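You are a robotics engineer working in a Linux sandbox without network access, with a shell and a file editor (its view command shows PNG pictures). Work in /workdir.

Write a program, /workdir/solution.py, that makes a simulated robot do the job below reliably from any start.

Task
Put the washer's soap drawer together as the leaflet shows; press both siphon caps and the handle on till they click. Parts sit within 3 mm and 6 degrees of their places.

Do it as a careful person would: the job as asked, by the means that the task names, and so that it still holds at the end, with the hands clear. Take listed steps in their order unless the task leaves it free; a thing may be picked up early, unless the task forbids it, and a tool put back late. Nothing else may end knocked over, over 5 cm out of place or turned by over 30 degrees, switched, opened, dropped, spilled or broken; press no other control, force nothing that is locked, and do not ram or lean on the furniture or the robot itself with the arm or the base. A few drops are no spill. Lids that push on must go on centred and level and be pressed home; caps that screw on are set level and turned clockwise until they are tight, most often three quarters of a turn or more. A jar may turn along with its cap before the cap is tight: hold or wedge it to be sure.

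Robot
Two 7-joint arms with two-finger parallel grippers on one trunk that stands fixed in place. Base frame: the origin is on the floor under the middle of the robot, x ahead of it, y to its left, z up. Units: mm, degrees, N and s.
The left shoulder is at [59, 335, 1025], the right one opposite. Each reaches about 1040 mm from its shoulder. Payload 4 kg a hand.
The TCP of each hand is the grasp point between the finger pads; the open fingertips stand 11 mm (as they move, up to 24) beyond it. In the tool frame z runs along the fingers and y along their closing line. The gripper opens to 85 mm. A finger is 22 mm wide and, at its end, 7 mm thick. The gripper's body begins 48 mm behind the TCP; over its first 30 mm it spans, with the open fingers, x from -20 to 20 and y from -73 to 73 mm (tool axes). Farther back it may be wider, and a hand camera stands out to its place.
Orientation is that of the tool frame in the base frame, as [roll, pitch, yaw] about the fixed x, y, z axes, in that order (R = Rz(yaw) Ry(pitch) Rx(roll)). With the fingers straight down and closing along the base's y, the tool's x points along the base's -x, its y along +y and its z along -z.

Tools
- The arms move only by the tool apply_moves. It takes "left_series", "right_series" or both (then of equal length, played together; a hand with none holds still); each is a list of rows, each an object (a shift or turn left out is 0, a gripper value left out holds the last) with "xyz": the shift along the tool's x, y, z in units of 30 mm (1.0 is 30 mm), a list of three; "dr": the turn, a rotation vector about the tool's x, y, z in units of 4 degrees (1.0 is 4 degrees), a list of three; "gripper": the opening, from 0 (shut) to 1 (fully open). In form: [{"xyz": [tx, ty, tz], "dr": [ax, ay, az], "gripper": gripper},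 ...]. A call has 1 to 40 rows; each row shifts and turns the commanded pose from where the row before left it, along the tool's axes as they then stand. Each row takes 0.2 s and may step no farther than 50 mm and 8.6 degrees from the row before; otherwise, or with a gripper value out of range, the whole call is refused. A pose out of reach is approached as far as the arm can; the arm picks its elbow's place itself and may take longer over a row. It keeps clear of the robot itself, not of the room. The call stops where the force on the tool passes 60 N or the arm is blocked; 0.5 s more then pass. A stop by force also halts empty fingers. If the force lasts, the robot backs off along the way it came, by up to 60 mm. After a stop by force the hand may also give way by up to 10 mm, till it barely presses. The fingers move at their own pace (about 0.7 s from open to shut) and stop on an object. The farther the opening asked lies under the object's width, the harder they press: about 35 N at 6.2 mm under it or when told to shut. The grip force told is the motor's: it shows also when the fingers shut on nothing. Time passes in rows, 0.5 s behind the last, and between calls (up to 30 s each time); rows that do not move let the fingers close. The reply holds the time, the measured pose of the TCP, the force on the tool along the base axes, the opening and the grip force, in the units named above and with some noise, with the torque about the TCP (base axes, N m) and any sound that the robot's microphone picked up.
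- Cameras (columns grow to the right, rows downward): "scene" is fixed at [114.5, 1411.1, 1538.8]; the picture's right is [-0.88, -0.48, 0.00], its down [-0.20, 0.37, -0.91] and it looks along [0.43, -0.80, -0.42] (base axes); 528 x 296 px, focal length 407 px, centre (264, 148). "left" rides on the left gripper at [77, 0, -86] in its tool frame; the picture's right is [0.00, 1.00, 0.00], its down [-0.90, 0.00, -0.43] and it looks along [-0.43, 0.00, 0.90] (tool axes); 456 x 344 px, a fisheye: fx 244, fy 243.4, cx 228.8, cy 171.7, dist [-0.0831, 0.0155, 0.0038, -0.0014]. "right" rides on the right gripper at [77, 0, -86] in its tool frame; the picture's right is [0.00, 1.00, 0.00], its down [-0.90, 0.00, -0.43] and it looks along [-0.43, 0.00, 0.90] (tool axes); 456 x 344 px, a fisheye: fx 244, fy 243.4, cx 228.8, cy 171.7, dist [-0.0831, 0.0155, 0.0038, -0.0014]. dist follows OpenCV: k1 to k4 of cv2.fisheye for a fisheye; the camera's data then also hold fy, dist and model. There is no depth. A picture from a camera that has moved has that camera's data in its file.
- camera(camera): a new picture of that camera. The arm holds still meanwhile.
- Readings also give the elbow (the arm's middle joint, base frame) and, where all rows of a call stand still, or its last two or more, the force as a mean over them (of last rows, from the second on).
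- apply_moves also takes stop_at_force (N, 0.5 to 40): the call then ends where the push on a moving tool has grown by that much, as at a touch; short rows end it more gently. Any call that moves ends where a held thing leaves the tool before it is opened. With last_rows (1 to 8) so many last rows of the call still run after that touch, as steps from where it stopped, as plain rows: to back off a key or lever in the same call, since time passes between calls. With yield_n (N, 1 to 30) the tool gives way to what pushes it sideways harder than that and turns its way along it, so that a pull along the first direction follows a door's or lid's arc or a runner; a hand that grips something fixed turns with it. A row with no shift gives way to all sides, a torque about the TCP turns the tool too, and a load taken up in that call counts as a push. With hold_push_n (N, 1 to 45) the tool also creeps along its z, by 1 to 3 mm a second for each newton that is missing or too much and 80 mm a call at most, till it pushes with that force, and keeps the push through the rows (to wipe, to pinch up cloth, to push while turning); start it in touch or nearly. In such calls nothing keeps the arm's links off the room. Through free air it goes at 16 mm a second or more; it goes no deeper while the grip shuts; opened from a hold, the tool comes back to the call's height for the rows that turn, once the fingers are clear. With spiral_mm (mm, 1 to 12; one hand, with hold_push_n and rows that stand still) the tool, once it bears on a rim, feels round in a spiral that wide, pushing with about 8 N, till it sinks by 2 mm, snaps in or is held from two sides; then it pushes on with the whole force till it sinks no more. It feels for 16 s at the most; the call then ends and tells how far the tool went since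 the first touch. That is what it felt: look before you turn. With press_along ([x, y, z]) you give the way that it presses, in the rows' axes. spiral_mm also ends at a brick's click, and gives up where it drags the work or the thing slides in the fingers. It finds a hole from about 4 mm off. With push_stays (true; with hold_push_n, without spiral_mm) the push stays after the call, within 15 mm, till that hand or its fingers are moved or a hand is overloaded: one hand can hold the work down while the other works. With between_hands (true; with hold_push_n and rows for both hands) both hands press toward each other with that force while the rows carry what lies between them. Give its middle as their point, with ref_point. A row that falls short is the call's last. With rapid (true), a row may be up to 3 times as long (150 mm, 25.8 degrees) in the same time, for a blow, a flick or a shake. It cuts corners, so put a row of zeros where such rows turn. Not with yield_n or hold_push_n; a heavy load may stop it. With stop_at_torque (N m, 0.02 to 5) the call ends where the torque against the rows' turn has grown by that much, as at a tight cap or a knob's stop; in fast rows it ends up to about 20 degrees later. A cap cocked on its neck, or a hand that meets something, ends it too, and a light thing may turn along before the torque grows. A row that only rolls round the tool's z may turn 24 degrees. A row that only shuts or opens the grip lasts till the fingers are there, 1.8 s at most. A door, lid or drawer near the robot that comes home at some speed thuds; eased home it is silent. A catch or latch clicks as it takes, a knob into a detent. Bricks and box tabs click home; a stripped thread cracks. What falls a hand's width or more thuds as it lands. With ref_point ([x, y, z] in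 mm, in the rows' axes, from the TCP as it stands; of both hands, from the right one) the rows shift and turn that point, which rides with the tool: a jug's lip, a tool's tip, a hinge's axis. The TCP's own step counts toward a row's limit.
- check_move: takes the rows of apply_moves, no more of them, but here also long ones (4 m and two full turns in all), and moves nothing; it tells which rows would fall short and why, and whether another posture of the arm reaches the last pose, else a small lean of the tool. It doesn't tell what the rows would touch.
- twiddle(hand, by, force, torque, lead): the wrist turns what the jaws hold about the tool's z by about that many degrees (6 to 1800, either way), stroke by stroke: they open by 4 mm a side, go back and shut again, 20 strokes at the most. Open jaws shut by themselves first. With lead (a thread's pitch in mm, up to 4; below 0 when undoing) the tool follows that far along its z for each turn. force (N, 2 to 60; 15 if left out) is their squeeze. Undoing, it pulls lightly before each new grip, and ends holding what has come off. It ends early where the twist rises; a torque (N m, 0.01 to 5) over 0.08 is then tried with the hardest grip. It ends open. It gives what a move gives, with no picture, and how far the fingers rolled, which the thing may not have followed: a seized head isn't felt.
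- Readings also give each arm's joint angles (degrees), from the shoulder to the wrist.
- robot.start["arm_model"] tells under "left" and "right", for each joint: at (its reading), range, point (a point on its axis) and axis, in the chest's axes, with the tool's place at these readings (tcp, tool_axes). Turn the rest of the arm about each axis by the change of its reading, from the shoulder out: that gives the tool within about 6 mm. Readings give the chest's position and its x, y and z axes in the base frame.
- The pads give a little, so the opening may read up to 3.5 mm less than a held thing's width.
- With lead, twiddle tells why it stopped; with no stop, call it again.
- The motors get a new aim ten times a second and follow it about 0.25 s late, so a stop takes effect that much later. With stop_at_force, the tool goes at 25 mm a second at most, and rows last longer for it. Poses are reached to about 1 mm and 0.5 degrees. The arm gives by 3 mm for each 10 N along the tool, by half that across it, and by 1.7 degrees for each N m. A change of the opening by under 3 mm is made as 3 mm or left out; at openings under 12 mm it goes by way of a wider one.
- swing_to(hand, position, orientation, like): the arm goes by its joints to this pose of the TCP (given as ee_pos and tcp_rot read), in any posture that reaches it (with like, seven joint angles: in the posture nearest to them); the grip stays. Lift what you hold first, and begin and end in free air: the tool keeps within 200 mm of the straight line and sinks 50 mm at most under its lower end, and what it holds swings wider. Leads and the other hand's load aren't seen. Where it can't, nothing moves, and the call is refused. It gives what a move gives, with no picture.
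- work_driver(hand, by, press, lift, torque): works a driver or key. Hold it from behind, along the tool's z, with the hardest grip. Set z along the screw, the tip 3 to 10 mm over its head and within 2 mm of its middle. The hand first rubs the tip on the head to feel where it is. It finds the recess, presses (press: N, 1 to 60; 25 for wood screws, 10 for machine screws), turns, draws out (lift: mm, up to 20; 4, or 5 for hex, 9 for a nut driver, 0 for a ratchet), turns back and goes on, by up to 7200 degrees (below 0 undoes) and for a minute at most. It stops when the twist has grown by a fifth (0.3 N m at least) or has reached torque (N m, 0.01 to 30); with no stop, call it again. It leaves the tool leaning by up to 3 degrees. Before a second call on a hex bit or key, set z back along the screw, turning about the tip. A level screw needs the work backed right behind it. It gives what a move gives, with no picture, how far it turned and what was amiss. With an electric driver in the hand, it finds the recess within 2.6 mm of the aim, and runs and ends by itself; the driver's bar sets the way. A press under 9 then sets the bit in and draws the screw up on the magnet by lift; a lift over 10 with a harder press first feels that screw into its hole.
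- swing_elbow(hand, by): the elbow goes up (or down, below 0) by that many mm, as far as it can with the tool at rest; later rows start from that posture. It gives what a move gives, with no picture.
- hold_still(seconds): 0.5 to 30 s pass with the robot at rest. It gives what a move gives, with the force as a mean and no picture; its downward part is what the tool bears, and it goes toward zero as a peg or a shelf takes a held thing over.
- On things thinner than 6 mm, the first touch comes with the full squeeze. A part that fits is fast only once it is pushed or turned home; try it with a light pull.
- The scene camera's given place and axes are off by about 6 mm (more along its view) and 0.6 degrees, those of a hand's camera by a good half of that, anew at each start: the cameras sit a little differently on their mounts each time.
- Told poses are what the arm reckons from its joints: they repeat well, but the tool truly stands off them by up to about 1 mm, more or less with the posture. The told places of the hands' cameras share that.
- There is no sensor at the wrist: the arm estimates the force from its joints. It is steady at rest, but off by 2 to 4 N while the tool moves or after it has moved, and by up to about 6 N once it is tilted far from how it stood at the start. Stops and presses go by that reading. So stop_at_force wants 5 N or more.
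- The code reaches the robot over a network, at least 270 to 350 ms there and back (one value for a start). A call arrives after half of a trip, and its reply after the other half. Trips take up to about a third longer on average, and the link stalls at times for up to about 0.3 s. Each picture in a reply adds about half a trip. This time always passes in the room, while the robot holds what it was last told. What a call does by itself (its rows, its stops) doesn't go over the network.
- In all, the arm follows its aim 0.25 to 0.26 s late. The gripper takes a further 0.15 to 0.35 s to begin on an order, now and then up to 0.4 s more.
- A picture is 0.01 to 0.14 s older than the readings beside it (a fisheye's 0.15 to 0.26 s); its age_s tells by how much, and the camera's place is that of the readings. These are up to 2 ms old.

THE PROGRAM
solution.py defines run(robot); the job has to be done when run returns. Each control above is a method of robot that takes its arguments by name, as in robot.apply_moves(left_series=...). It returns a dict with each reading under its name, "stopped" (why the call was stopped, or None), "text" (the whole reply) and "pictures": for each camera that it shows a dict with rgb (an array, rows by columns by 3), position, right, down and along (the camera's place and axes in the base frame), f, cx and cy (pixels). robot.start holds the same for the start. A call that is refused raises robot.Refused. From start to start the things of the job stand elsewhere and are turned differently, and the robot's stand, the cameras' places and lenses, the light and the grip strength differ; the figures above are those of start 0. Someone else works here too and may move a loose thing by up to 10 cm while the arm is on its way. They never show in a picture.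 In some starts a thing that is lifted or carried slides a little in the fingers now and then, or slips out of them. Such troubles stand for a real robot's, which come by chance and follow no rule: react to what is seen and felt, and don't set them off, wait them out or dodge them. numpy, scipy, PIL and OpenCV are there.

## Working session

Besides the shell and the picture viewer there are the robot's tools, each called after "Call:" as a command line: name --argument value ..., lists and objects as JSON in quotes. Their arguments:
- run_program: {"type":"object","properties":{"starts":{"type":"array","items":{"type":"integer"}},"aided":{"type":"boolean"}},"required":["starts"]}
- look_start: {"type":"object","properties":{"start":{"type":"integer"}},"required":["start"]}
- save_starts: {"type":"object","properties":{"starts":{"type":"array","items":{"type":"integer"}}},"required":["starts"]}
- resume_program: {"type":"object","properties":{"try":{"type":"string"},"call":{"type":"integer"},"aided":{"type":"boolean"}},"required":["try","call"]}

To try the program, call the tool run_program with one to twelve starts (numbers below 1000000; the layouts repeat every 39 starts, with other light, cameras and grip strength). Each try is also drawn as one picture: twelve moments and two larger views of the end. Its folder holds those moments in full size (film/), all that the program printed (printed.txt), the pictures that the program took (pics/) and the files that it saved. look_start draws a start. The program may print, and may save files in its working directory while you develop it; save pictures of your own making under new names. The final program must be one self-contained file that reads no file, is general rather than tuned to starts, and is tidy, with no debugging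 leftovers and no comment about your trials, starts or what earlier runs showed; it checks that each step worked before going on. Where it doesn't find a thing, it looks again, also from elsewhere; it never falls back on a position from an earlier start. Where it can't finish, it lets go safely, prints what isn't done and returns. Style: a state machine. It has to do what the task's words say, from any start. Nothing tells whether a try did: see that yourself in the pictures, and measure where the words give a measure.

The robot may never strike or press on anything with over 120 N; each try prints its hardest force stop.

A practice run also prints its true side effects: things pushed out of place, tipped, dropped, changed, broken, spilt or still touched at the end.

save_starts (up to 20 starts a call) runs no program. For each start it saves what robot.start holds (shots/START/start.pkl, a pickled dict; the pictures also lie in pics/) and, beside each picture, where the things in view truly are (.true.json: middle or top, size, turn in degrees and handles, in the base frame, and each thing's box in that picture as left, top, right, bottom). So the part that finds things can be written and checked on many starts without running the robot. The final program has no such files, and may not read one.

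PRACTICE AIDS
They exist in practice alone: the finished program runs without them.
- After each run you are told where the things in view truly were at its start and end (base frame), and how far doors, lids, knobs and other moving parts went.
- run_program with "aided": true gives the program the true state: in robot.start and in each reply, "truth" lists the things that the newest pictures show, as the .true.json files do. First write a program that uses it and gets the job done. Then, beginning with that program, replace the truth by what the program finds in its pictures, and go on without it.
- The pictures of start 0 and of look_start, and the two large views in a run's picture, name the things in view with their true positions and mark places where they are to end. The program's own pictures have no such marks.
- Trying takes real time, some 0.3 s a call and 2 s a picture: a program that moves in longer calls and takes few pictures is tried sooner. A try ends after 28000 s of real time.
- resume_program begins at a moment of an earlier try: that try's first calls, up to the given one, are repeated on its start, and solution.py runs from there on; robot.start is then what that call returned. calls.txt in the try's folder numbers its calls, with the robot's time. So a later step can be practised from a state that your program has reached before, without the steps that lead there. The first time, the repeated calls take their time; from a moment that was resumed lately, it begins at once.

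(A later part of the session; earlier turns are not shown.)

```bash
cd /workdir; ls; wc -l src/*; cat src/70_plans*
```

```text
dev
pics
runs
shots
solution.py
src
src_v1
start0
tmp
tools_view.py
   102 src/10_head.py
   265 src/20_shapes.py
   305 src/30_vision.py
   196 src/40_arm.py
   350 src/50_parts.py
   510 src/60_bench.py
   242 src/70_plans.py
   347 src/80_job.py
  2317 total
# ------------------------------------------------------------------ choosing a grip

Plan = namedtuple("Plan", "arm grip gap place final onward", defaults=[None])
FINGER_GAP, APPROACH, STAND_OFF = 5.0, 40.0, 55.0
PUSHING_GAP, PUSHING_LEANS = 4.0, [(X, 0)] + list(itertools.product((X, Y), (-15, 15, -30, 30)))
ANY_WAY_UP = nudge(np.hstack([np.zeros((4000, 3)), Rotation.random(4000, random_state=3).as_rotvec(degrees=True)]))


def open_hand(grip, gap):
    return hand_shape(round(min(grip.width + 2 * gap, FULL_OPENING)))


def finger_room(bench, part, place, grip, gap):
    """The room that the hand has round a part that stands at a place; 0 if it touches the ground."""
    hull, tool = open_hand(grip, gap).hull, place @ grip.hold
    points = carry(tool, hull)
    if abs(tool[2, 1]) > 0.85 or clearance(points, [bench.board, bench.table], 1.0) < 0.8:
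        return 0.0
    points = np.vstack([points] + [carry(above(tool, height), hull[::2]) for height in (APPROACH / 2, APPROACH)])
    return clearance(points, bench.obstacles(part, bench.board, bench.table), 8.0)


def ease(arm, tools, stations=(np.eye(4), shift(z=60)), steepest=62):
    """What it costs to work at these tool poses; it is infinite where the arm cannot."""
    slack = np.min([arm.slack(station @ tools) for station in stations], axis=0)
    tilt = np.degrees(np.arccos(np.clip(-tools[..., 2, 2], -1, 1)))
    cost = 0.6 * np.maximum(22 - slack, 0) + (tilt / 15) ** 2 + 0.02 * arm.trespass(tools)
    return np.where((slack > 0) & (tilt < steepest), cost, np.inf)


class Planner:
    """Finds the shortest way for a part from where it lies to its place."""

    def __init__(self, bench, part):
        self.bench, self.part = bench, part
        self.least_room = max(1.2 - 0.3 * bench.unrest, 0.3)

    def loose_grips(self):
        """The loose grips that get enough of a bite on the part; the less that is, the more they cost."""
        bites = [(grip, self.part.bite(grip)) for grip in self.part.loose_grips()]
        return [grip._replace(cost=grip.cost + 3 * max(4 - bite, 0)) for grip, bite in bites if bite > 1.6]

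    def room_here(self, grip):
        """The room that the hand has for a grip on the part, and the gap to leave on either side."""
        if grip.width and clearance(carry(grip.hold, open_hand(grip, FINGER_GAP / 2).hull), [Body(self.part.shape, np.eye(4))], 1) < 0.5:
            return 0.0, 0.0
        room = finger_room(self.bench, self.part, self.part.pose, grip, FINGER_GAP)
        if room > FINGER_GAP / 2:
            return room, FINGER_GAP
        return min(finger_room(self.bench, self.part, self.part.pose, grip, FINGER_GAP / 2), FINGER_GAP / 2), FINGER_GAP / 2

    def costs_here(self, arm, grips):
        whims = self.bench.random.uniform(0, 5 * self.bench.unrest, len(grips))
        return ease(arm, self.part.pose @ np.array([grip.hold for grip in grips])) + [grip.cost for grip in grips] + whims

    def pairings(self, grips, places, extras, final):
        """Plans that take the part to one of the places in one grip, the cheapest first."""
        room_here = lru_cache(None)(lambda g: self.room_here(grips[g]))
        room_there = lru_cache(None)(
            lambda p, g: finger_room(self.bench, self.part, places[p], grips[g], 0 if final else FINGER_GAP))

        def cramped(arm, p, g):
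            if room_here(g)[0] > self.least_room and room_there(p, g) > (0.5 if final else 1.2):
                return 4 * (16 - room_here(g)[0] - room_there(p, g))
            return None

        choices, stations = [], self.part.stations() if final else (np.eye(4), shift(z=60))
        for arm in self.bench.arms:
            costs = self.costs_here(arm, grips)
            for g in np.flatnonzero(np.isfinite(costs)):
                totals = costs[g] + extras + ease(arm, places @ grips[g].hold, stations)
                choices += [(totals[p], arm, p, g) for p in np.flatnonzero(np.isfinite(totals))]
        for arm, p, g in cheapest_first(choices, cramped, 1000):
            yield Plan(arm, grips[g], room_here(g)[1], places[p], final)

    def direct(self):
        places = self.part.place @ np.array(self.part.twins)
        return next(self.pairings(self.part.grips(), places, np.zeros(len(places)), True), None)

    def free_spots(self):
        """The best patches in each half of the board to put the part on, and what they cost: they
        are empty, near at hand and, for a part that can roll, well away from the table's edges."""
        bench, part = self.bench, self.part
        points = bench.patch(0, 0, 8, BOARD.high[0] - 40, BOARD.high[1] - 40, 25)
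        bodies = bench.things(part, bench.board, bench.table) + [Body(PANEL, bench.shell.pose @ shift(0, 155))]
        room = np.min([body.shape.distance(carry(inverse(body.pose), points)) for body in bodies], axis=0)
        costs = np.where(room > 22, 0.4 * np.maximum(60 - room, 0) - 0.02 * room, np.inf)
        if part.shape.round:
            costs += 0.6 * np.maximum(95 - bench.inland(points), 0) + 0.02 * np.linalg.norm(points - part.middle, axis=1)
        for side in (-1, 1) * 4:
            half = np.where(side * (points[:, 1] - bench.board.pose[1, 3]) > 0, costs, np.inf)
            best = half.argmin()
            if np.isfinite(half[best]):
                yield points[best], half[best]
            costs[np.linalg.norm(points - points[best], axis=1) < 45] = np.inf

    def shifts(self):
        """Plans that put the part down on a free patch of the board."""
        bench, part, choices = self.bench, self.part, []
        others = bench.things(part, bench.board, bench.table)
        for (spot, price), yaw, (rest, cost) in itertools.product(self.free_spots(), range(0, 360, 30), part.set_downs()):
            place = pose(spot) @ turn(Z, yaw) @ rest @ pose(-part.shape.middle)
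            place[2, 3] += bench.board.pose[2, 3] - carry(place, part.shape.hull)[:, 2].min()
            if clearance(carry(place, part.shape.hull), others) > 10:
                choices.append((place, cost + price))
        return self.pairings(self.loose_grips(), *map(np.array, zip(*choices)), False) if choices else iter(())

    def by_stops(self, stops):
        """The first move of a way with so many stops on the board."""
        part, start, tried = self.part, self.part.pose, set()
        if not stops:
            return self.direct() or (self.hand_over() if part.passes else None)
        for plan in self.shifts():
            if plan.place.tobytes() not in tried:
                tried.add(plan.place.tobytes())
                part.pose = plan.place
                onward = part.topples() or any(self.by_stops(fewer) for fewer in range(stops))
                part.pose = start
                if onward:
                    return plan
                if len(tried) > 4 * stops ** 3:
                    break
        return None

    def meeting(self, giver, first, taker, second):
        """Where in the air both hands can hold the part with these grips, or None."""
        bench, part, giving = self.bench, self.part, Body(open_hand(first, FINGER_GAP), first.hold)
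        taking = open_hand(second, FINGER_GAP).hull
        if any(clearance(carry(second.hold @ shift(z=-back), taking), [giving], 31) < room
               for back, room in ((0, 5), (20, 5), (STAND_OFF, 20))):
            return None
        choices = []
        for (spot, price), height in itertools.product(itertools.islice(self.free_spots(), 4), (90, 140)):
            places = pose(spot + height * Z) @ ANY_WAY_UP @ pose(-part.shape.middle)
            tools = [places @ first.hold, places @ second.hold]
            spread = giver.side * (giver.joints(tools[0])[0] - taker.joints(tools[1])[0])[:, 1]
            costs = (ease(giver, tools[0], steepest=95) + ease(taker, tools[1], steepest=95)
                     + 0.25 * price + 0.1 * (height - spread) + np.where(spread > 220, 0, np.inf))
            choices += [(costs[k], places[k]) for k in np.argsort(costs)[:12] if np.isfinite(costs[k])]
        points = np.vstack([part.shape.hull, carry(first.hold, giving.shape.hull), carry(second.hold, taking)])[::3]
        clear = (place for _, place in sorted(choices, key=lambda choice: choice[0])
                 if clearance(carry(place, points), bench.obstacles(part), 30) > 25)
        return next(clear, None)

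    def hand_over(self):
        """A plan that picks the part up anyhow and passes it to the other hand."""
        bench, part, grips = self.bench, self.part, self.loose_grips()
        endings = sorted(((ease(arm, part.place @ twin @ grip.hold, part.stations()) + grip.cost,
                           Plan(arm, grip, FINGER_GAP, part.place @ twin, True))
                          for arm, twin, grip in itertools.product(bench.arms, part.twins, part.grips())),
                         key=lambda ending: ending[0])
        endings = [plan for cost, plan in endings[:60]
                   if np.isfinite(cost) and finger_room(bench, part, plan.place, plan.grip, 0) > 1.2]
        choices = [(cost, arm, grip) for arm in bench.arms
                   for cost, grip in zip(self.costs_here(arm, grips), grips) if np.isfinite(cost)]

        def cramped(arm, grip):
            room = self.room_here(grip)[0]
            return 3 * (8 - room) if room > self.least_room else None

        for giver, grip in cheapest_first(choices, cramped, 24):
            for ending in [plan for plan in endings if plan.arm is not giver][:16]:
                place = self.meeting(giver, grip, ending.arm, ending.grip)
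                if place is not None:
                    return Plan(giver, grip, self.room_here(grip)[1], place, False, ending)
        return None

    def best(self):
        return self.by_stops(0) or self.by_stops(1) or self.by_stops(2)

    def openness(self, places):
        """How far the part's middle would be from other things and from the edges of the board.
        A round part may roll off sideways instead, and must stay well inside the table's edges either way."""
        bench, part, middles = self.bench, self.part, (places @ np.r_[self.part.shape.middle, 1])[:, :3]
        rooms = [body.shape.distance(carry(inverse(body.pose), middles)) + (body is bench.racks) * 45
                 for body in bench.things(part, bench.board, bench.table)]
        inside = (BOARD.high[:2] - np.abs(carry(inverse(bench.board.pose), middles)[:, :2])).min(1)
        rooms.append(1.5 * inside + (10 if part.shape.round else 35))
        if part.shape.round:
            across = unit(np.cross(Z, part.pose[:3, 2]))
            rolled = part.middle + np.outer((middles - part.middle) @ across, 1.3 * across)
            rooms += [bench.inland(middles) - 45, bench.inland(rolled) - 20]
        return np.minimum(np.min(rooms, axis=0), 95)

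    def pushers(self, way, length, ground):
        """Poses of the shut fingers just behind the part, from which they can push it along the ground."""
        part, hull, across = self.part, hand_shape(0).hull, np.cross(Z, way)
        points = carry(part.pose, part.shape.hull)
        points = points[np.abs((points - part.middle) @ across) < 9]
        rear = part.middle + way * ((points - part.middle) @ way).min()
        level = ground.level(rear + np.arange(-20, length, 3)[:, None] * way + np.array([-12, 0, 12])[:, None, None] * across) + 1.2
        points = points[points[:, 2] > level + 1.5]
        for (axis, lean), yaw in itertools.product(PUSHING_LEANS if len(points) else (), range(0, 360, 90)):
            tool = frame_of(part.middle, -Z, across) @ turn(axis, lean) @ turn(Z, yaw)
            tool[2, 3] += level - carry(tool, hull)[:, 2].min()
            fingers = carry(tool, hull)
            fingers = fingers[fingers[:, 2] < points[:, 2].max() + 2]
            tool[:3, 3] += way * ((points @ way).min() - (fingers @ way).max() - PUSHING_GAP) + across * (
                (part.middle - fingers.mean(0)) @ across)
            yield Grip(inverse(part.pose) @ tool, 0, 0.3 * abs(lean))

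    def push_to(self, place, ground):
        """A plan that pushes the part straight to a place, or None."""
        bench, part, way = self.bench, self.part, (place - self.part.pose)[:3, 3]
        grips = list(self.pushers(unit(way), np.linalg.norm(way), ground))
        choices = [(cost, arm, grip) for arm in (bench.arms if grips else ())
                   for cost, grip in zip(self.costs_here(arm, grips), grips) if np.isfinite(cost)]

        def cramped(arm, grip):
            start = part.pose @ grip.hold
            way_in = np.vstack([carry(above(start, height), hand_shape(0).hull) for height in (0, 12, 25, APPROACH)])
            room = min(finger_room(bench, part, part.pose, grip, 0), clearance(way_in, [part]))
            for step in blend(part.pose, place, 15):
                room = min(room, finger_room(bench, part, step, grip, 0)) if room > self.least_room else room
            return 5 * (PUSHING_GAP - room) if room > self.least_room and arm.slack([place @ grip.hold])[0] > 0 else None

        return next((Plan(arm, grip, 0, place, False) for arm, grip in cheapest_first(choices, cramped, 30)), None)

    def shove(self):
        """A plan that pushes the part with the shut fingers to where it is easier to take, or None."""
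        bench, part, grips, ends = self.bench, self.part, self.loose_grips(), []
        ground, lengths = bench.ground(part), np.arange(5, 120, 5)
        for way in map(heading, range(0, 360, 15)):
            places = np.array([pose(way * length) @ part.pose for length in lengths])
            free = np.flatnonzero(np.cumprod(ground.lifts(part.shape, places)[0] < 1.5) * (lengths >= 20))
            costs = 0.15 * lengths - self.openness(places)
            ends += [(costs[k], places[k]) for k in np.union1d(free[::3], free[-1:])]

        def awkward(place):
            tools = place @ np.array([grip.hold for grip in grips])
            costs = np.min([ease(arm, tools) for arm in bench.arms], axis=0) + [grip.cost for grip in grips]
            handiest = (grips[g] for g in np.argsort(costs)[:40] if np.isfinite(costs[g]))
            roomy = (grip for grip in handiest if finger_room(bench, part, place, grip, FINGER_GAP / 2) > 1.5)
            return 50 - 10 * len(list(itertools.islice(roomy, 5)))

        return next(filter(None, (self.push_to(place, ground) for place, in cheapest_first(ends, awkward, 200))), None)

    def prod(self):
        """A plan to push the part home with the shut fingers."""
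        return next(self.pairings(self.part.prods(), self.part.pose[None], np.zeros(1), False), None)
```

```bash
cd /workdir; cat src/10_head.py src/50_parts.py
```

```text
"""Puts the washer's soap drawer together in the order of the leaflet.

Every part is found in the hand cameras' pictures by fitting its drawing to them, and is
measured again in the fingers, just over its place, before it is put in.  A state machine
(class Job) takes each part through find, take, aim, fit and check.  Units: mm, degrees, N.
"""
import copy
import heapq
import itertools
from collections import namedtuple
from functools import cached_property, lru_cache, partial

import cv2
import numpy as np
from scipy.linalg import block_diag
from scipy.spatial import cKDTree
from scipy.spatial.distance import cdist
from scipy.spatial.transform import Rotation


class Trouble(Exception):
    """A step did not work out; the state machine looks again."""


# ------------------------------------------------------------------ poses (4 x 4 matrices)

X, Y, Z = np.eye(3)


def unit(vector):
    return vector / (np.linalg.norm(vector, axis=-1, keepdims=True) + 1e-12)


def pose(position=(0, 0, 0), axes=np.eye(3)):
    result = np.eye(4)
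    result[:3, :3], result[:3, 3] = axes, position
    return result


def shift(x=0.0, y=0.0, z=0.0):
    return pose((x, y, z))


def turn(axis, degrees, about=np.zeros(3)):
    axes = Rotation.from_rotvec(unit(np.asarray(axis, float)) * degrees, degrees=True).as_matrix()
    return pose(about - axes @ about, axes)


def inverse(frame):
    return pose(-frame[:3, :3].T @ frame[:3, 3], frame[:3, :3].T)


def carry(frame, points):
    return np.asarray(points, float) @ frame[:3, :3].T + frame[:3, 3]


def nudge(steps):
    """Pose, or poses, of six numbers each: a shift and a rotation vector."""
    steps = np.asarray(steps, float)
    result = np.tile(np.eye(4), steps.shape[:-1] + (1, 1))
    result[..., :3, :3] = Rotation.from_rotvec(steps[..., 3:], degrees=True).as_matrix()
    result[..., :3, 3] = steps[..., :3]
    return result


def offset(origin, frame):
    """The six numbers that lead from one pose to another, in the axes of the first."""
    step = inverse(origin) @ frame
    return np.r_[step[:3, 3], Rotation.from_matrix(step[:3, :3]).as_rotvec(degrees=True)]


def apart(one, other):
    """Distance and angle between two poses."""
    step = offset(one, other)
    return np.linalg.norm(step[:3]), np.linalg.norm(step[3:])


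def angle(one, other):
    return np.degrees(np.arccos(np.clip((unit(one) * unit(other)).sum(-1), -1, 1)))


def frame_of(position, z_axis, y_hint):
    z_axis = unit(np.asarray(z_axis, float))
    x_axis = unit(np.cross(y_hint, z_axis))
    return pose(position, np.column_stack([x_axis, np.cross(z_axis, x_axis), z_axis]))


def above(tool, height):
    """A tool pose raised in the plane of its fingers, so that they slide off what they stand round."""
    return pose(unit(Z - tool[2, 1] * tool[:3, 1]) * height) @ tool


def righted(tool, share):
    """A tool pose with a share of its lean taken out."""
    return turn(np.cross(Z, tool[:3, 2]), share * angle(tool[:3, 2], -Z), about=tool[:3, 3]) @ tool


def heading(azimuth, elevation=0.0):
    a, e = np.radians([azimuth, elevation])
    return np.array([np.cos(a) * np.cos(e), np.sin(a) * np.cos(e), np.sin(e)])


# ------------------------------------------------------------------ the parts

Grip = namedtuple("Grip", "hold width cost")
LEANS = (0, -10, 10, -20, 20, -30, 30)
STEEP_LEANS = (0, -15, 15, -30, 30, -38, 38, -45, 45, -52, 52)
HALF_TURN = turn(Z, 180)


def pinches(point, closing, approach, width, depth, leans=(0,), cost=0.0):
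    """Grips on a point of a part, leant about the closing line, with the camera on either side.
    The lowest corner of the fingertips goes 'depth' beyond the point."""
    for lean, side in itertools.product(leans, (1, -1)):
        forward = carry(turn(closing, lean), unit(approach))
        beyond = (depth - 11 * abs(np.sin(np.radians(lean)))) / np.cos(np.radians(lean))
        tcp = np.asarray(point, float) - (fingertip(width) - beyond) * forward
        yield Grip(frame_of(tcp, forward, side * closing), width, cost + 0.15 * abs(lean))


def deepest(grip, points):
    """How far inside the outline of the pads the deepest of some points of a part lies."""
    x, _, z = carry(inverse(grip.hold), points).T
    return np.minimum(11 - np.abs(x), fingertip(grip.width) - z).max(initial=0)


def corner_first(half, side, top, lean):
    """The way into a gap that is a millimetre wider than the part: one corner dips in and is
    laid against its wall, and the other then swings down past the opposite wall."""
    leant = turn(Y, side * lean, about=side * half * X)
    touch = side * (1.0 - 4.5 * np.tan(np.radians(lean)))
    return [shift(-side * 2.5, 0, top + 7) @ leant, shift(-side * 2.5, 0, top - 4.5) @ leant,
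            shift(touch, 0, top - 4.5) @ leant, shift(side, 0, top - 4.5), shift(0, 0, top - 8)]


class Part(Body):
    """A part of the kit: how it can lie, how it is held, and how it goes to its place.
    Its goal is given in the frame of its base; it goes there against its own z."""

    rests = (turn(X, 90), turn(X, -90))
    twins, lookalikes = (np.eye(4),), ()
    clicks = passes = False
    hardest_push, least_gap = 50.0, 1.7

    def __init__(self, name, shape, colour, base, goal, rack=None):
        super().__init__(shape, None, colour)
        self.name, self.base, self.goal, self.rack = name, base, goal, rack
        self.fitted = self.clicked = False

    @property
    def down(self):
        """The way down, in the part's own axes."""
        return -self.pose[2, :3]

    @property
    def place(self):
        return self.base.pose @ self.goal

    def levelled(self):
        """Its pose without a tilt of a few degrees, since a part that nearly lies flat mostly does lie flat."""
        down = unit(np.where(np.abs(self.down) < 0.09, 0, self.down))
        return self.pose @ turn(np.cross(down, self.down), angle(down, self.down), self.shape.middle)

    def marks(self, up_to=np.inf):
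        """Some points on it, up to a height over its foot, that a picture of it should show."""
        points = self.shape.creases[0]
        points = points[points[:, 2] <= up_to]
        return carry(self.pose, points[::1 + len(points) // 30])

    def sides(self):
        """For each picture that is taken before it is gripped, the sides to take it from."""
        return [[heading(azimuth, 80) for azimuth in range(0, 360, 90)], [heading(azimuth, 45) for azimuth in range(0, 360, 30)]]

    def sides_for_aiming(self):
        """The same for the pictures that are taken when it is held before its place."""
        return [[self.place[:3, 1] * side + 0.7 * Z for side in (-1, 1)]]

    def grips(self):
        """Grips with which it can go to its place."""
        raise NotImplementedError

    def loose_grips(self):
        """Grips with which it can be put down elsewhere or passed to the other hand."""
        raise NotImplementedError

    def bite(self, grip):
        """How deep it lies between the pads, on the side where that is least."""
        across = carry(inverse(grip.hold), self.shape.hull)[:, 1]
        return min(deepest(grip, self.shape.hull[side * across > grip.width / 2 - 0.7]) for side in (-1, 1))

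    def set_downs(self):
        """Ways to put it down from which it is easier to take, each with what it costs."""
        return [(rest, 0.0) for rest in self.rests]

    def prods(self):
        """Poses of the shut fingers just behind it, from which they can push it home."""
        return []

    def topples(self):
        """Whether it will lie down by itself when it is let go as it stands."""
        return False

    def entry_path(self):
        """The poses, counted from its goal, through which it is led in."""
        raise NotImplementedError

    def guided(self, hold):
        """The pose of the tool, in the frame of the part, by which it is led in."""
        return hold

    def stations(self):
        """The shifts and turns, in the base frame, from its place to where it is held on the way in."""
        return self.place @ np.array([np.eye(4), shift(z=6) @ self.entry_path()[0]]) @ inverse(self.place)

    def in_place(self):
        distance, degrees = self.miss()
        return distance < 2.4 and degrees < 4.8

    def engaged(self):
        """Whether it sits on its post or in its holes, pressed home or not."""
        x, y, z = carry(inverse(self.place), self.middle) - self.shape.middle
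        return self.clicks and np.hypot(x, y) < 3.5 and z < PEG_LENGTH and self.miss()[1] < 9

    def miss(self):
        """How far it is from its place, in mm and in degrees."""
        centre = pose(self.shape.middle)
        return min((apart(self.place @ centre, self.pose @ twin @ centre) for twin in self.twins), key=sum)


class Cap(Part):
    """A siphon cap; its z runs from the open end to the closed one, and it lies on its +y side."""

    rests = (turn(X, -90), np.eye(4))
    twins = tuple(turn(Z, yaw) for yaw in range(0, 360, 30))
    clicks = True

    def sides(self):
        if abs(self.down[2]) > 0.8:
            return super().sides()
        return super().sides()[:1] + [[self.pose[:3, 2] * side + 0.8 * Z for side in (-1, 1)]]

    def sides_for_aiming(self):
        return [[heading(azimuth, 42) for azimuth in (-90, -65, -40, 40, 65, 90)]]

    def grips(self):
        return [grip for yaw in range(0, 180, 30)
                for grip in pinches((0, 0, 26), heading(yaw), -Z, 2 * CAP_RADIUS, 6, LEANS[:5])]

    def loose_grips(self):
        if abs(self.down[2]) > 0.8:
            down = Z * np.sign(self.down[2])
            return [grip for yaw in range(0, 180, 30) for grip in
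                    pinches(self.shape.middle - 4 * down, heading(yaw), down, 2 * CAP_RADIUS, 8, STEEP_LEANS)]
        grips = list(pinches(self.shape.middle, Z, Y, CAP_LENGTH, 8, LEANS, 12))
        for roll, height in itertools.product((0, -12, 12, -24, 24), (21, 27, 14, 32, 8, 37, 1)):
            down = carry(turn(Z, roll), Y)
            grips += pinches((0, 0, height), np.cross(Z, down), down, 2 * CAP_RADIUS, 8.5 - abs(roll) / 4,
                             STEEP_LEANS, 0.4 * abs(roll) + 0.4 * abs(height - 21))
        return grips

    def bite(self, grip):
        return deepest(grip, np.outer(np.arange(CAP_LENGTH - 1), Z))

    def set_downs(self):
        return [(np.eye(4), 0.0), (turn(X, -90), 60.0)]

    def prods(self):
        return [grip for yaw in range(0, 180, 30) for grip in pinches((0, 0, CAP_LENGTH + 5), heading(yaw), -Z, 0, 0, LEANS[:5])]

    def entry_path(self):
        return [shift(z=POST_TOP - FLOOR + 5), shift(z=POST_TOP - FLOOR - 10)]

    def miss(self):
        return np.linalg.norm(carry(self.place, self.shape.middle) - self.middle), angle(self.place[:3, 2], self.pose[:3, 2])

    def bore(self, view, others):
        """How plainly the picture shows the open end at z = 0 (above 0) or at the other end (below 0)."""
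        for height, sign in ((0, 1), (CAP_LENGTH, -1)):
            middle, rim = (carry(self.pose, circle(1, 0.4) * radius + height * Z) for radius in (2.0, 7.8))
            facing = unit(view.eye - middle.mean(0)) @ self.pose[:3, 2] * -sign
            if facing > 0.4 and view.sees(np.vstack([middle, rim]), others).mean() > 0.85:
                inner, outer = (np.median(sample(view.rgb, view.project(ring)[None])[..., 2]) for ring in (middle, rim))
                return sign * np.clip((0.65 - inner / outer) / 0.2, -1, 1)
        return 0.0

    def orient(self, views, others):
        """Sets its frame by the open end; tells whether the pictures showed which end that is."""
        vote = sum(self.bore(view, others) for view in views)
        if vote < 0:
            self.pose = self.pose @ turn(X, 180, about=self.shape.middle)
        if abs(self.down[2]) < 0.8:
            self.pose = self.pose @ turn(Z, np.degrees(np.arctan2(-self.down[0], self.down[1])))
        return abs(vote) > 0.5


class Plate(Part):
    """A part that stands on its edge in a rack, and is held at the top by its faces."""

    passes = True

    def sides(self):
        return [[self.pose[:3, 1] * side + 1.4 * Z for side in (-1, 1)]] if self.down[2] < -0.98 else super().sides()

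    def face_grips(self, thickness, rims):
        """Grips on its faces, at points 7 mm inside its rim (x, z, the way in)."""
        return [grip for (x, z, inward), depth in itertools.product(rims, (7, 1))
                for grip in pinches((x, 0, z), Y, inward, thickness, depth, STEEP_LEANS[:7], 1.5 * (7 - depth))]

    def edge_grips(self, thickness, spans):
        """Grips from above on two of its edges (x, z, closing line, width); the firmest cost least."""
        bites = ((thickness / 2 - 0.5, (0, -8, 8)), (thickness / 2 + 0.7, (0, -8, 8)), (7, STEEP_LEANS[:7]), (13, STEEP_LEANS[:7]))
        return [grip for (x, z, closing, width), (depth, leans) in itertools.product(spans, bites) if abs(self.down @ closing) < 0.8
                for grip in pinches((x, 0, z), closing, self.down - closing * (self.down @ closing), width, depth, leans,
                                    13 - depth + 0.1 * np.hypot(x, z - 28))]


class Divider(Plate):
    """A plate that is held by its tab and slides down between ribs."""

    twins = (np.eye(4), HALF_TURN)

    def grips(self):
        tab = self.shape.boxes[1].mean(1)
        return list(pinches(tab, Y, -Z, 4, 6.5, LEANS)) + list(pinches(tab, Y, -Z, 4, -1, LEANS[:5], 25))

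    def loose_grips(self):
        half = self.shape.high[0]
        rims = [(0, 61, -Z), (0, 7, Z)] + [rim for side in (-1, 1) for rim in (
            (side * (half - 7), 24, -side * X), (side * (half - 7), 41, -Z - side * X), (side * 18, 7, Z))]
        spans = ([(0, z, X, 2 * half) for z in (3, 12, 24, 34, 45)] + [(0, z, X, 25) for z in (56, 61, 64, 67)]
                 + [(x, 34, Z, 68) for x in (-10, 0, 10)] + [(x, 24, Z, 48) for x in (-31, -25, 25, 31)])
        return self.face_grips(4, rims) + self.edge_grips(4, spans)

    def entry_path(self):
        return corner_first(self.shape.high[0], np.sign(self.goal[0, 3]), RIM - FLOOR, 8.0)


class LongDivider(Divider):
    twins = (np.eye(4),)

    def loose_grips(self):
        rims = [(-15, 63, -Z), (-15, 7, Z), (70, 7, Z), (108, 26, -X), (-108, 26, X)] + [(x, 45, -Z) for x in (-66, 60)]
        spans = [(x, 26, Z, 52) for x in (-105, -66, 30, 58, 80, 105)] + [(-15, 35, Z, 70)]
        return self.face_grips(4, rims) + self.edge_grips(4, spans)

    def entry_path(self):
        return corner_first(self.shape.high[0], -1, RIM - FLOOR, 2.4)


class Cover(Part):
    rests = (np.eye(4),)

    def sides_for_aiming(self):
        return [[heading(azimuth, 28) for azimuth in range(0, 360, 30)]]

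    def grips(self):
        knob = self.shape.boxes[1].mean(1)
        return list(pinches(knob, Y, -Z, 12, 5, LEANS[:5])) + list(pinches(knob, X, -Z, 27, 5, LEANS[:5], 8))

    def loose_grips(self):
        return self.grips() + [grip for x, side, depth in itertools.product((0, 20, -20), (-1, 1), (2, 6))
                               for grip in pinches((x, 0, 7.5), Y, side * Z, 70, depth, STEEP_LEANS[:7], 15 - depth)]

    @property
    def passes(self):
        return self.down[2] > -0.7

    def entry_path(self):
        """Down past the tab of the divider, then up to it."""
        return [shift(-3, 0, 18), shift(-3, 0, 9.5), shift(z=8.5), shift(z=4)]


class Panel(Plate):
    lookalikes = tuple(turn(axis, 180, about=40 * Z) for axis in (X, Y, Z))

    def sides_for_aiming(self):
        return [[-self.place[:3, 1] + 0.7 * Z]]

    def grips(self):
        return [grip for x in (0, -20, 20) for grip in pinches((x, 0, 71), Y, -Z, 8, 9, LEANS[:5], abs(x))]

    def loose_grips(self):
        return (self.face_grips(8, [(0, 71, -Z), (0, 9, Z), (71, 40, -X), (-71, 40, X)])
                + self.edge_grips(8, [(x, 40, Z, 80) for x in (-70, -45, -25, 25, 45, 70)]))

    def entry_path(self):
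        """One end is laid against the rail's face, and that end's hook goes over the rail first."""
        leant = turn(Y, 4.0, about=45.5 * X)
        return [shift(2, 2.5, 62) @ leant, shift(2, 2.5, 50.8) @ leant, shift(2, -0.7, 50.8) @ leant,
                shift(2, -0.7, 45.5) @ leant, shift(-1.3, -0.7, 45.5) @ leant, shift(-1, -0.7, 45.5), shift(z=41)]


class Handle(Part):
    """Its z runs from the tips of the pegs to the back of the bar."""

    rests = (turn(X, 90), np.eye(4), turn(X, 180))
    twins = (np.eye(4), HALF_TURN)
    clicks, hardest_push, least_gap = True, 17.0, 0.6

    def sides_for_aiming(self):
        return [[heading(-100, 55)], [heading(-165, 15)], [heading(azimuth, 35) for azimuth in (60, 90, 120, 150)]]

    def grips(self):
        return [grip for side in (-1, 1) for grip in pinches((0, 0, 28), Z, side * Y, 14, 0.5)]

    def loose_grips(self):
        grips, standing = [], abs(self.down[2]) > 0.75
        down = Z * np.sign(self.down[2]) if standing else Y * np.sign(self.down[1])
        for depth in (5, 1, -2.5):
            for x in (0, -14, 14, -54.5, 54.5):
                grips += pinches((x, 0, 28), Y if standing else Z, down, 16 if standing else 14, depth, LEANS[:5],
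                                 0.3 * abs(x) + 2 * (5 - depth))
            for x in (-35, 35) if depth > 0 and not standing else ():
                grips += pinches((x, 0, 8.5), X, down, 14, depth + 1, LEANS[:3], 20 - 2 * depth)
        return grips

    def set_downs(self):
        """Flat on its side; one that stands on its pegs is leant over until it will lie down."""
        if abs(self.down[2]) > 0.75:
            base = np.eye(4) if self.down[2] < 0 else turn(X, 180)
            return [(turn(X, lean) @ base, 0.0) for lean in ((-35, 35) if self.down[2] < 0 else (-50, 50))]
        return [(turn(X, -90) @ twin, 0.0) for twin in self.twins]

    def prods(self):
        return list(pinches((0, 0, 54), Z, Y * np.sign(self.down[1]), 0, 6))

    def topples(self):
        return 0.5 < abs(self.down[2]) < 0.9

    def entry_path(self):
        return [shift(z=PEG_LENGTH + 5), shift(z=PEG_LENGTH - 2.5)]

    def guided(self, hold):
        """The finger behind the bar only just fits there; the hand leans away from the panel, about the pegs."""
        return turn(X, -2.5 - np.degrees(np.arcsin(hold[2, 2])), about=2 * Z) @ hold


def kit(shell):
    """The parts in the order of the leaflet, with their goals and the racks in which they come."""
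    racks = [shift(x, y) for x, y in PLATE_RACKS]
    panel = Panel("front panel", PANEL, "grey", shell, shift(0, 132.5, 0), shift(50, 304))
    return [Cap("siphon cap", CAP, "blue", shell, shift(x, y, FLOOR + 2)) for x, y in POSTS] + [
        LongDivider("long divider", LONG_DIVIDER, "grey", shell, shift(z=FLOOR) @ turn(Z, 90), shift(-100, -20) @ turn(Z, 90)),
        Divider("short divider", PLATE, "green", shell, shift(-ROW, NEAR_SLOTS[0], FLOOR), racks[1]),
        Divider("short divider", PLATE, "green", shell, shift(-ROW, NEAR_SLOTS[1], FLOOR), racks[0]),
        Divider("sieve", SIEVE, "black", shell, shift(ROW, FAR_SLOTS[1], FLOOR), racks[2]),
        Divider("gel flap", PLATE, "orange", shell, shift(ROW, FAR_SLOTS[0], FLOOR), racks[3]),
        Cover("softener cover", COVER, "blue", shell, shift(-ROW, 69.5, RIM - 6) @ turn(Z, -90)),
        panel,
        Handle("handle", HANDLE, "grey", panel, shift(0, 4 - PEG_LENGTH, HOLE_HEIGHT) @ turn(X, -90), shift(60, 210, 3))]
```

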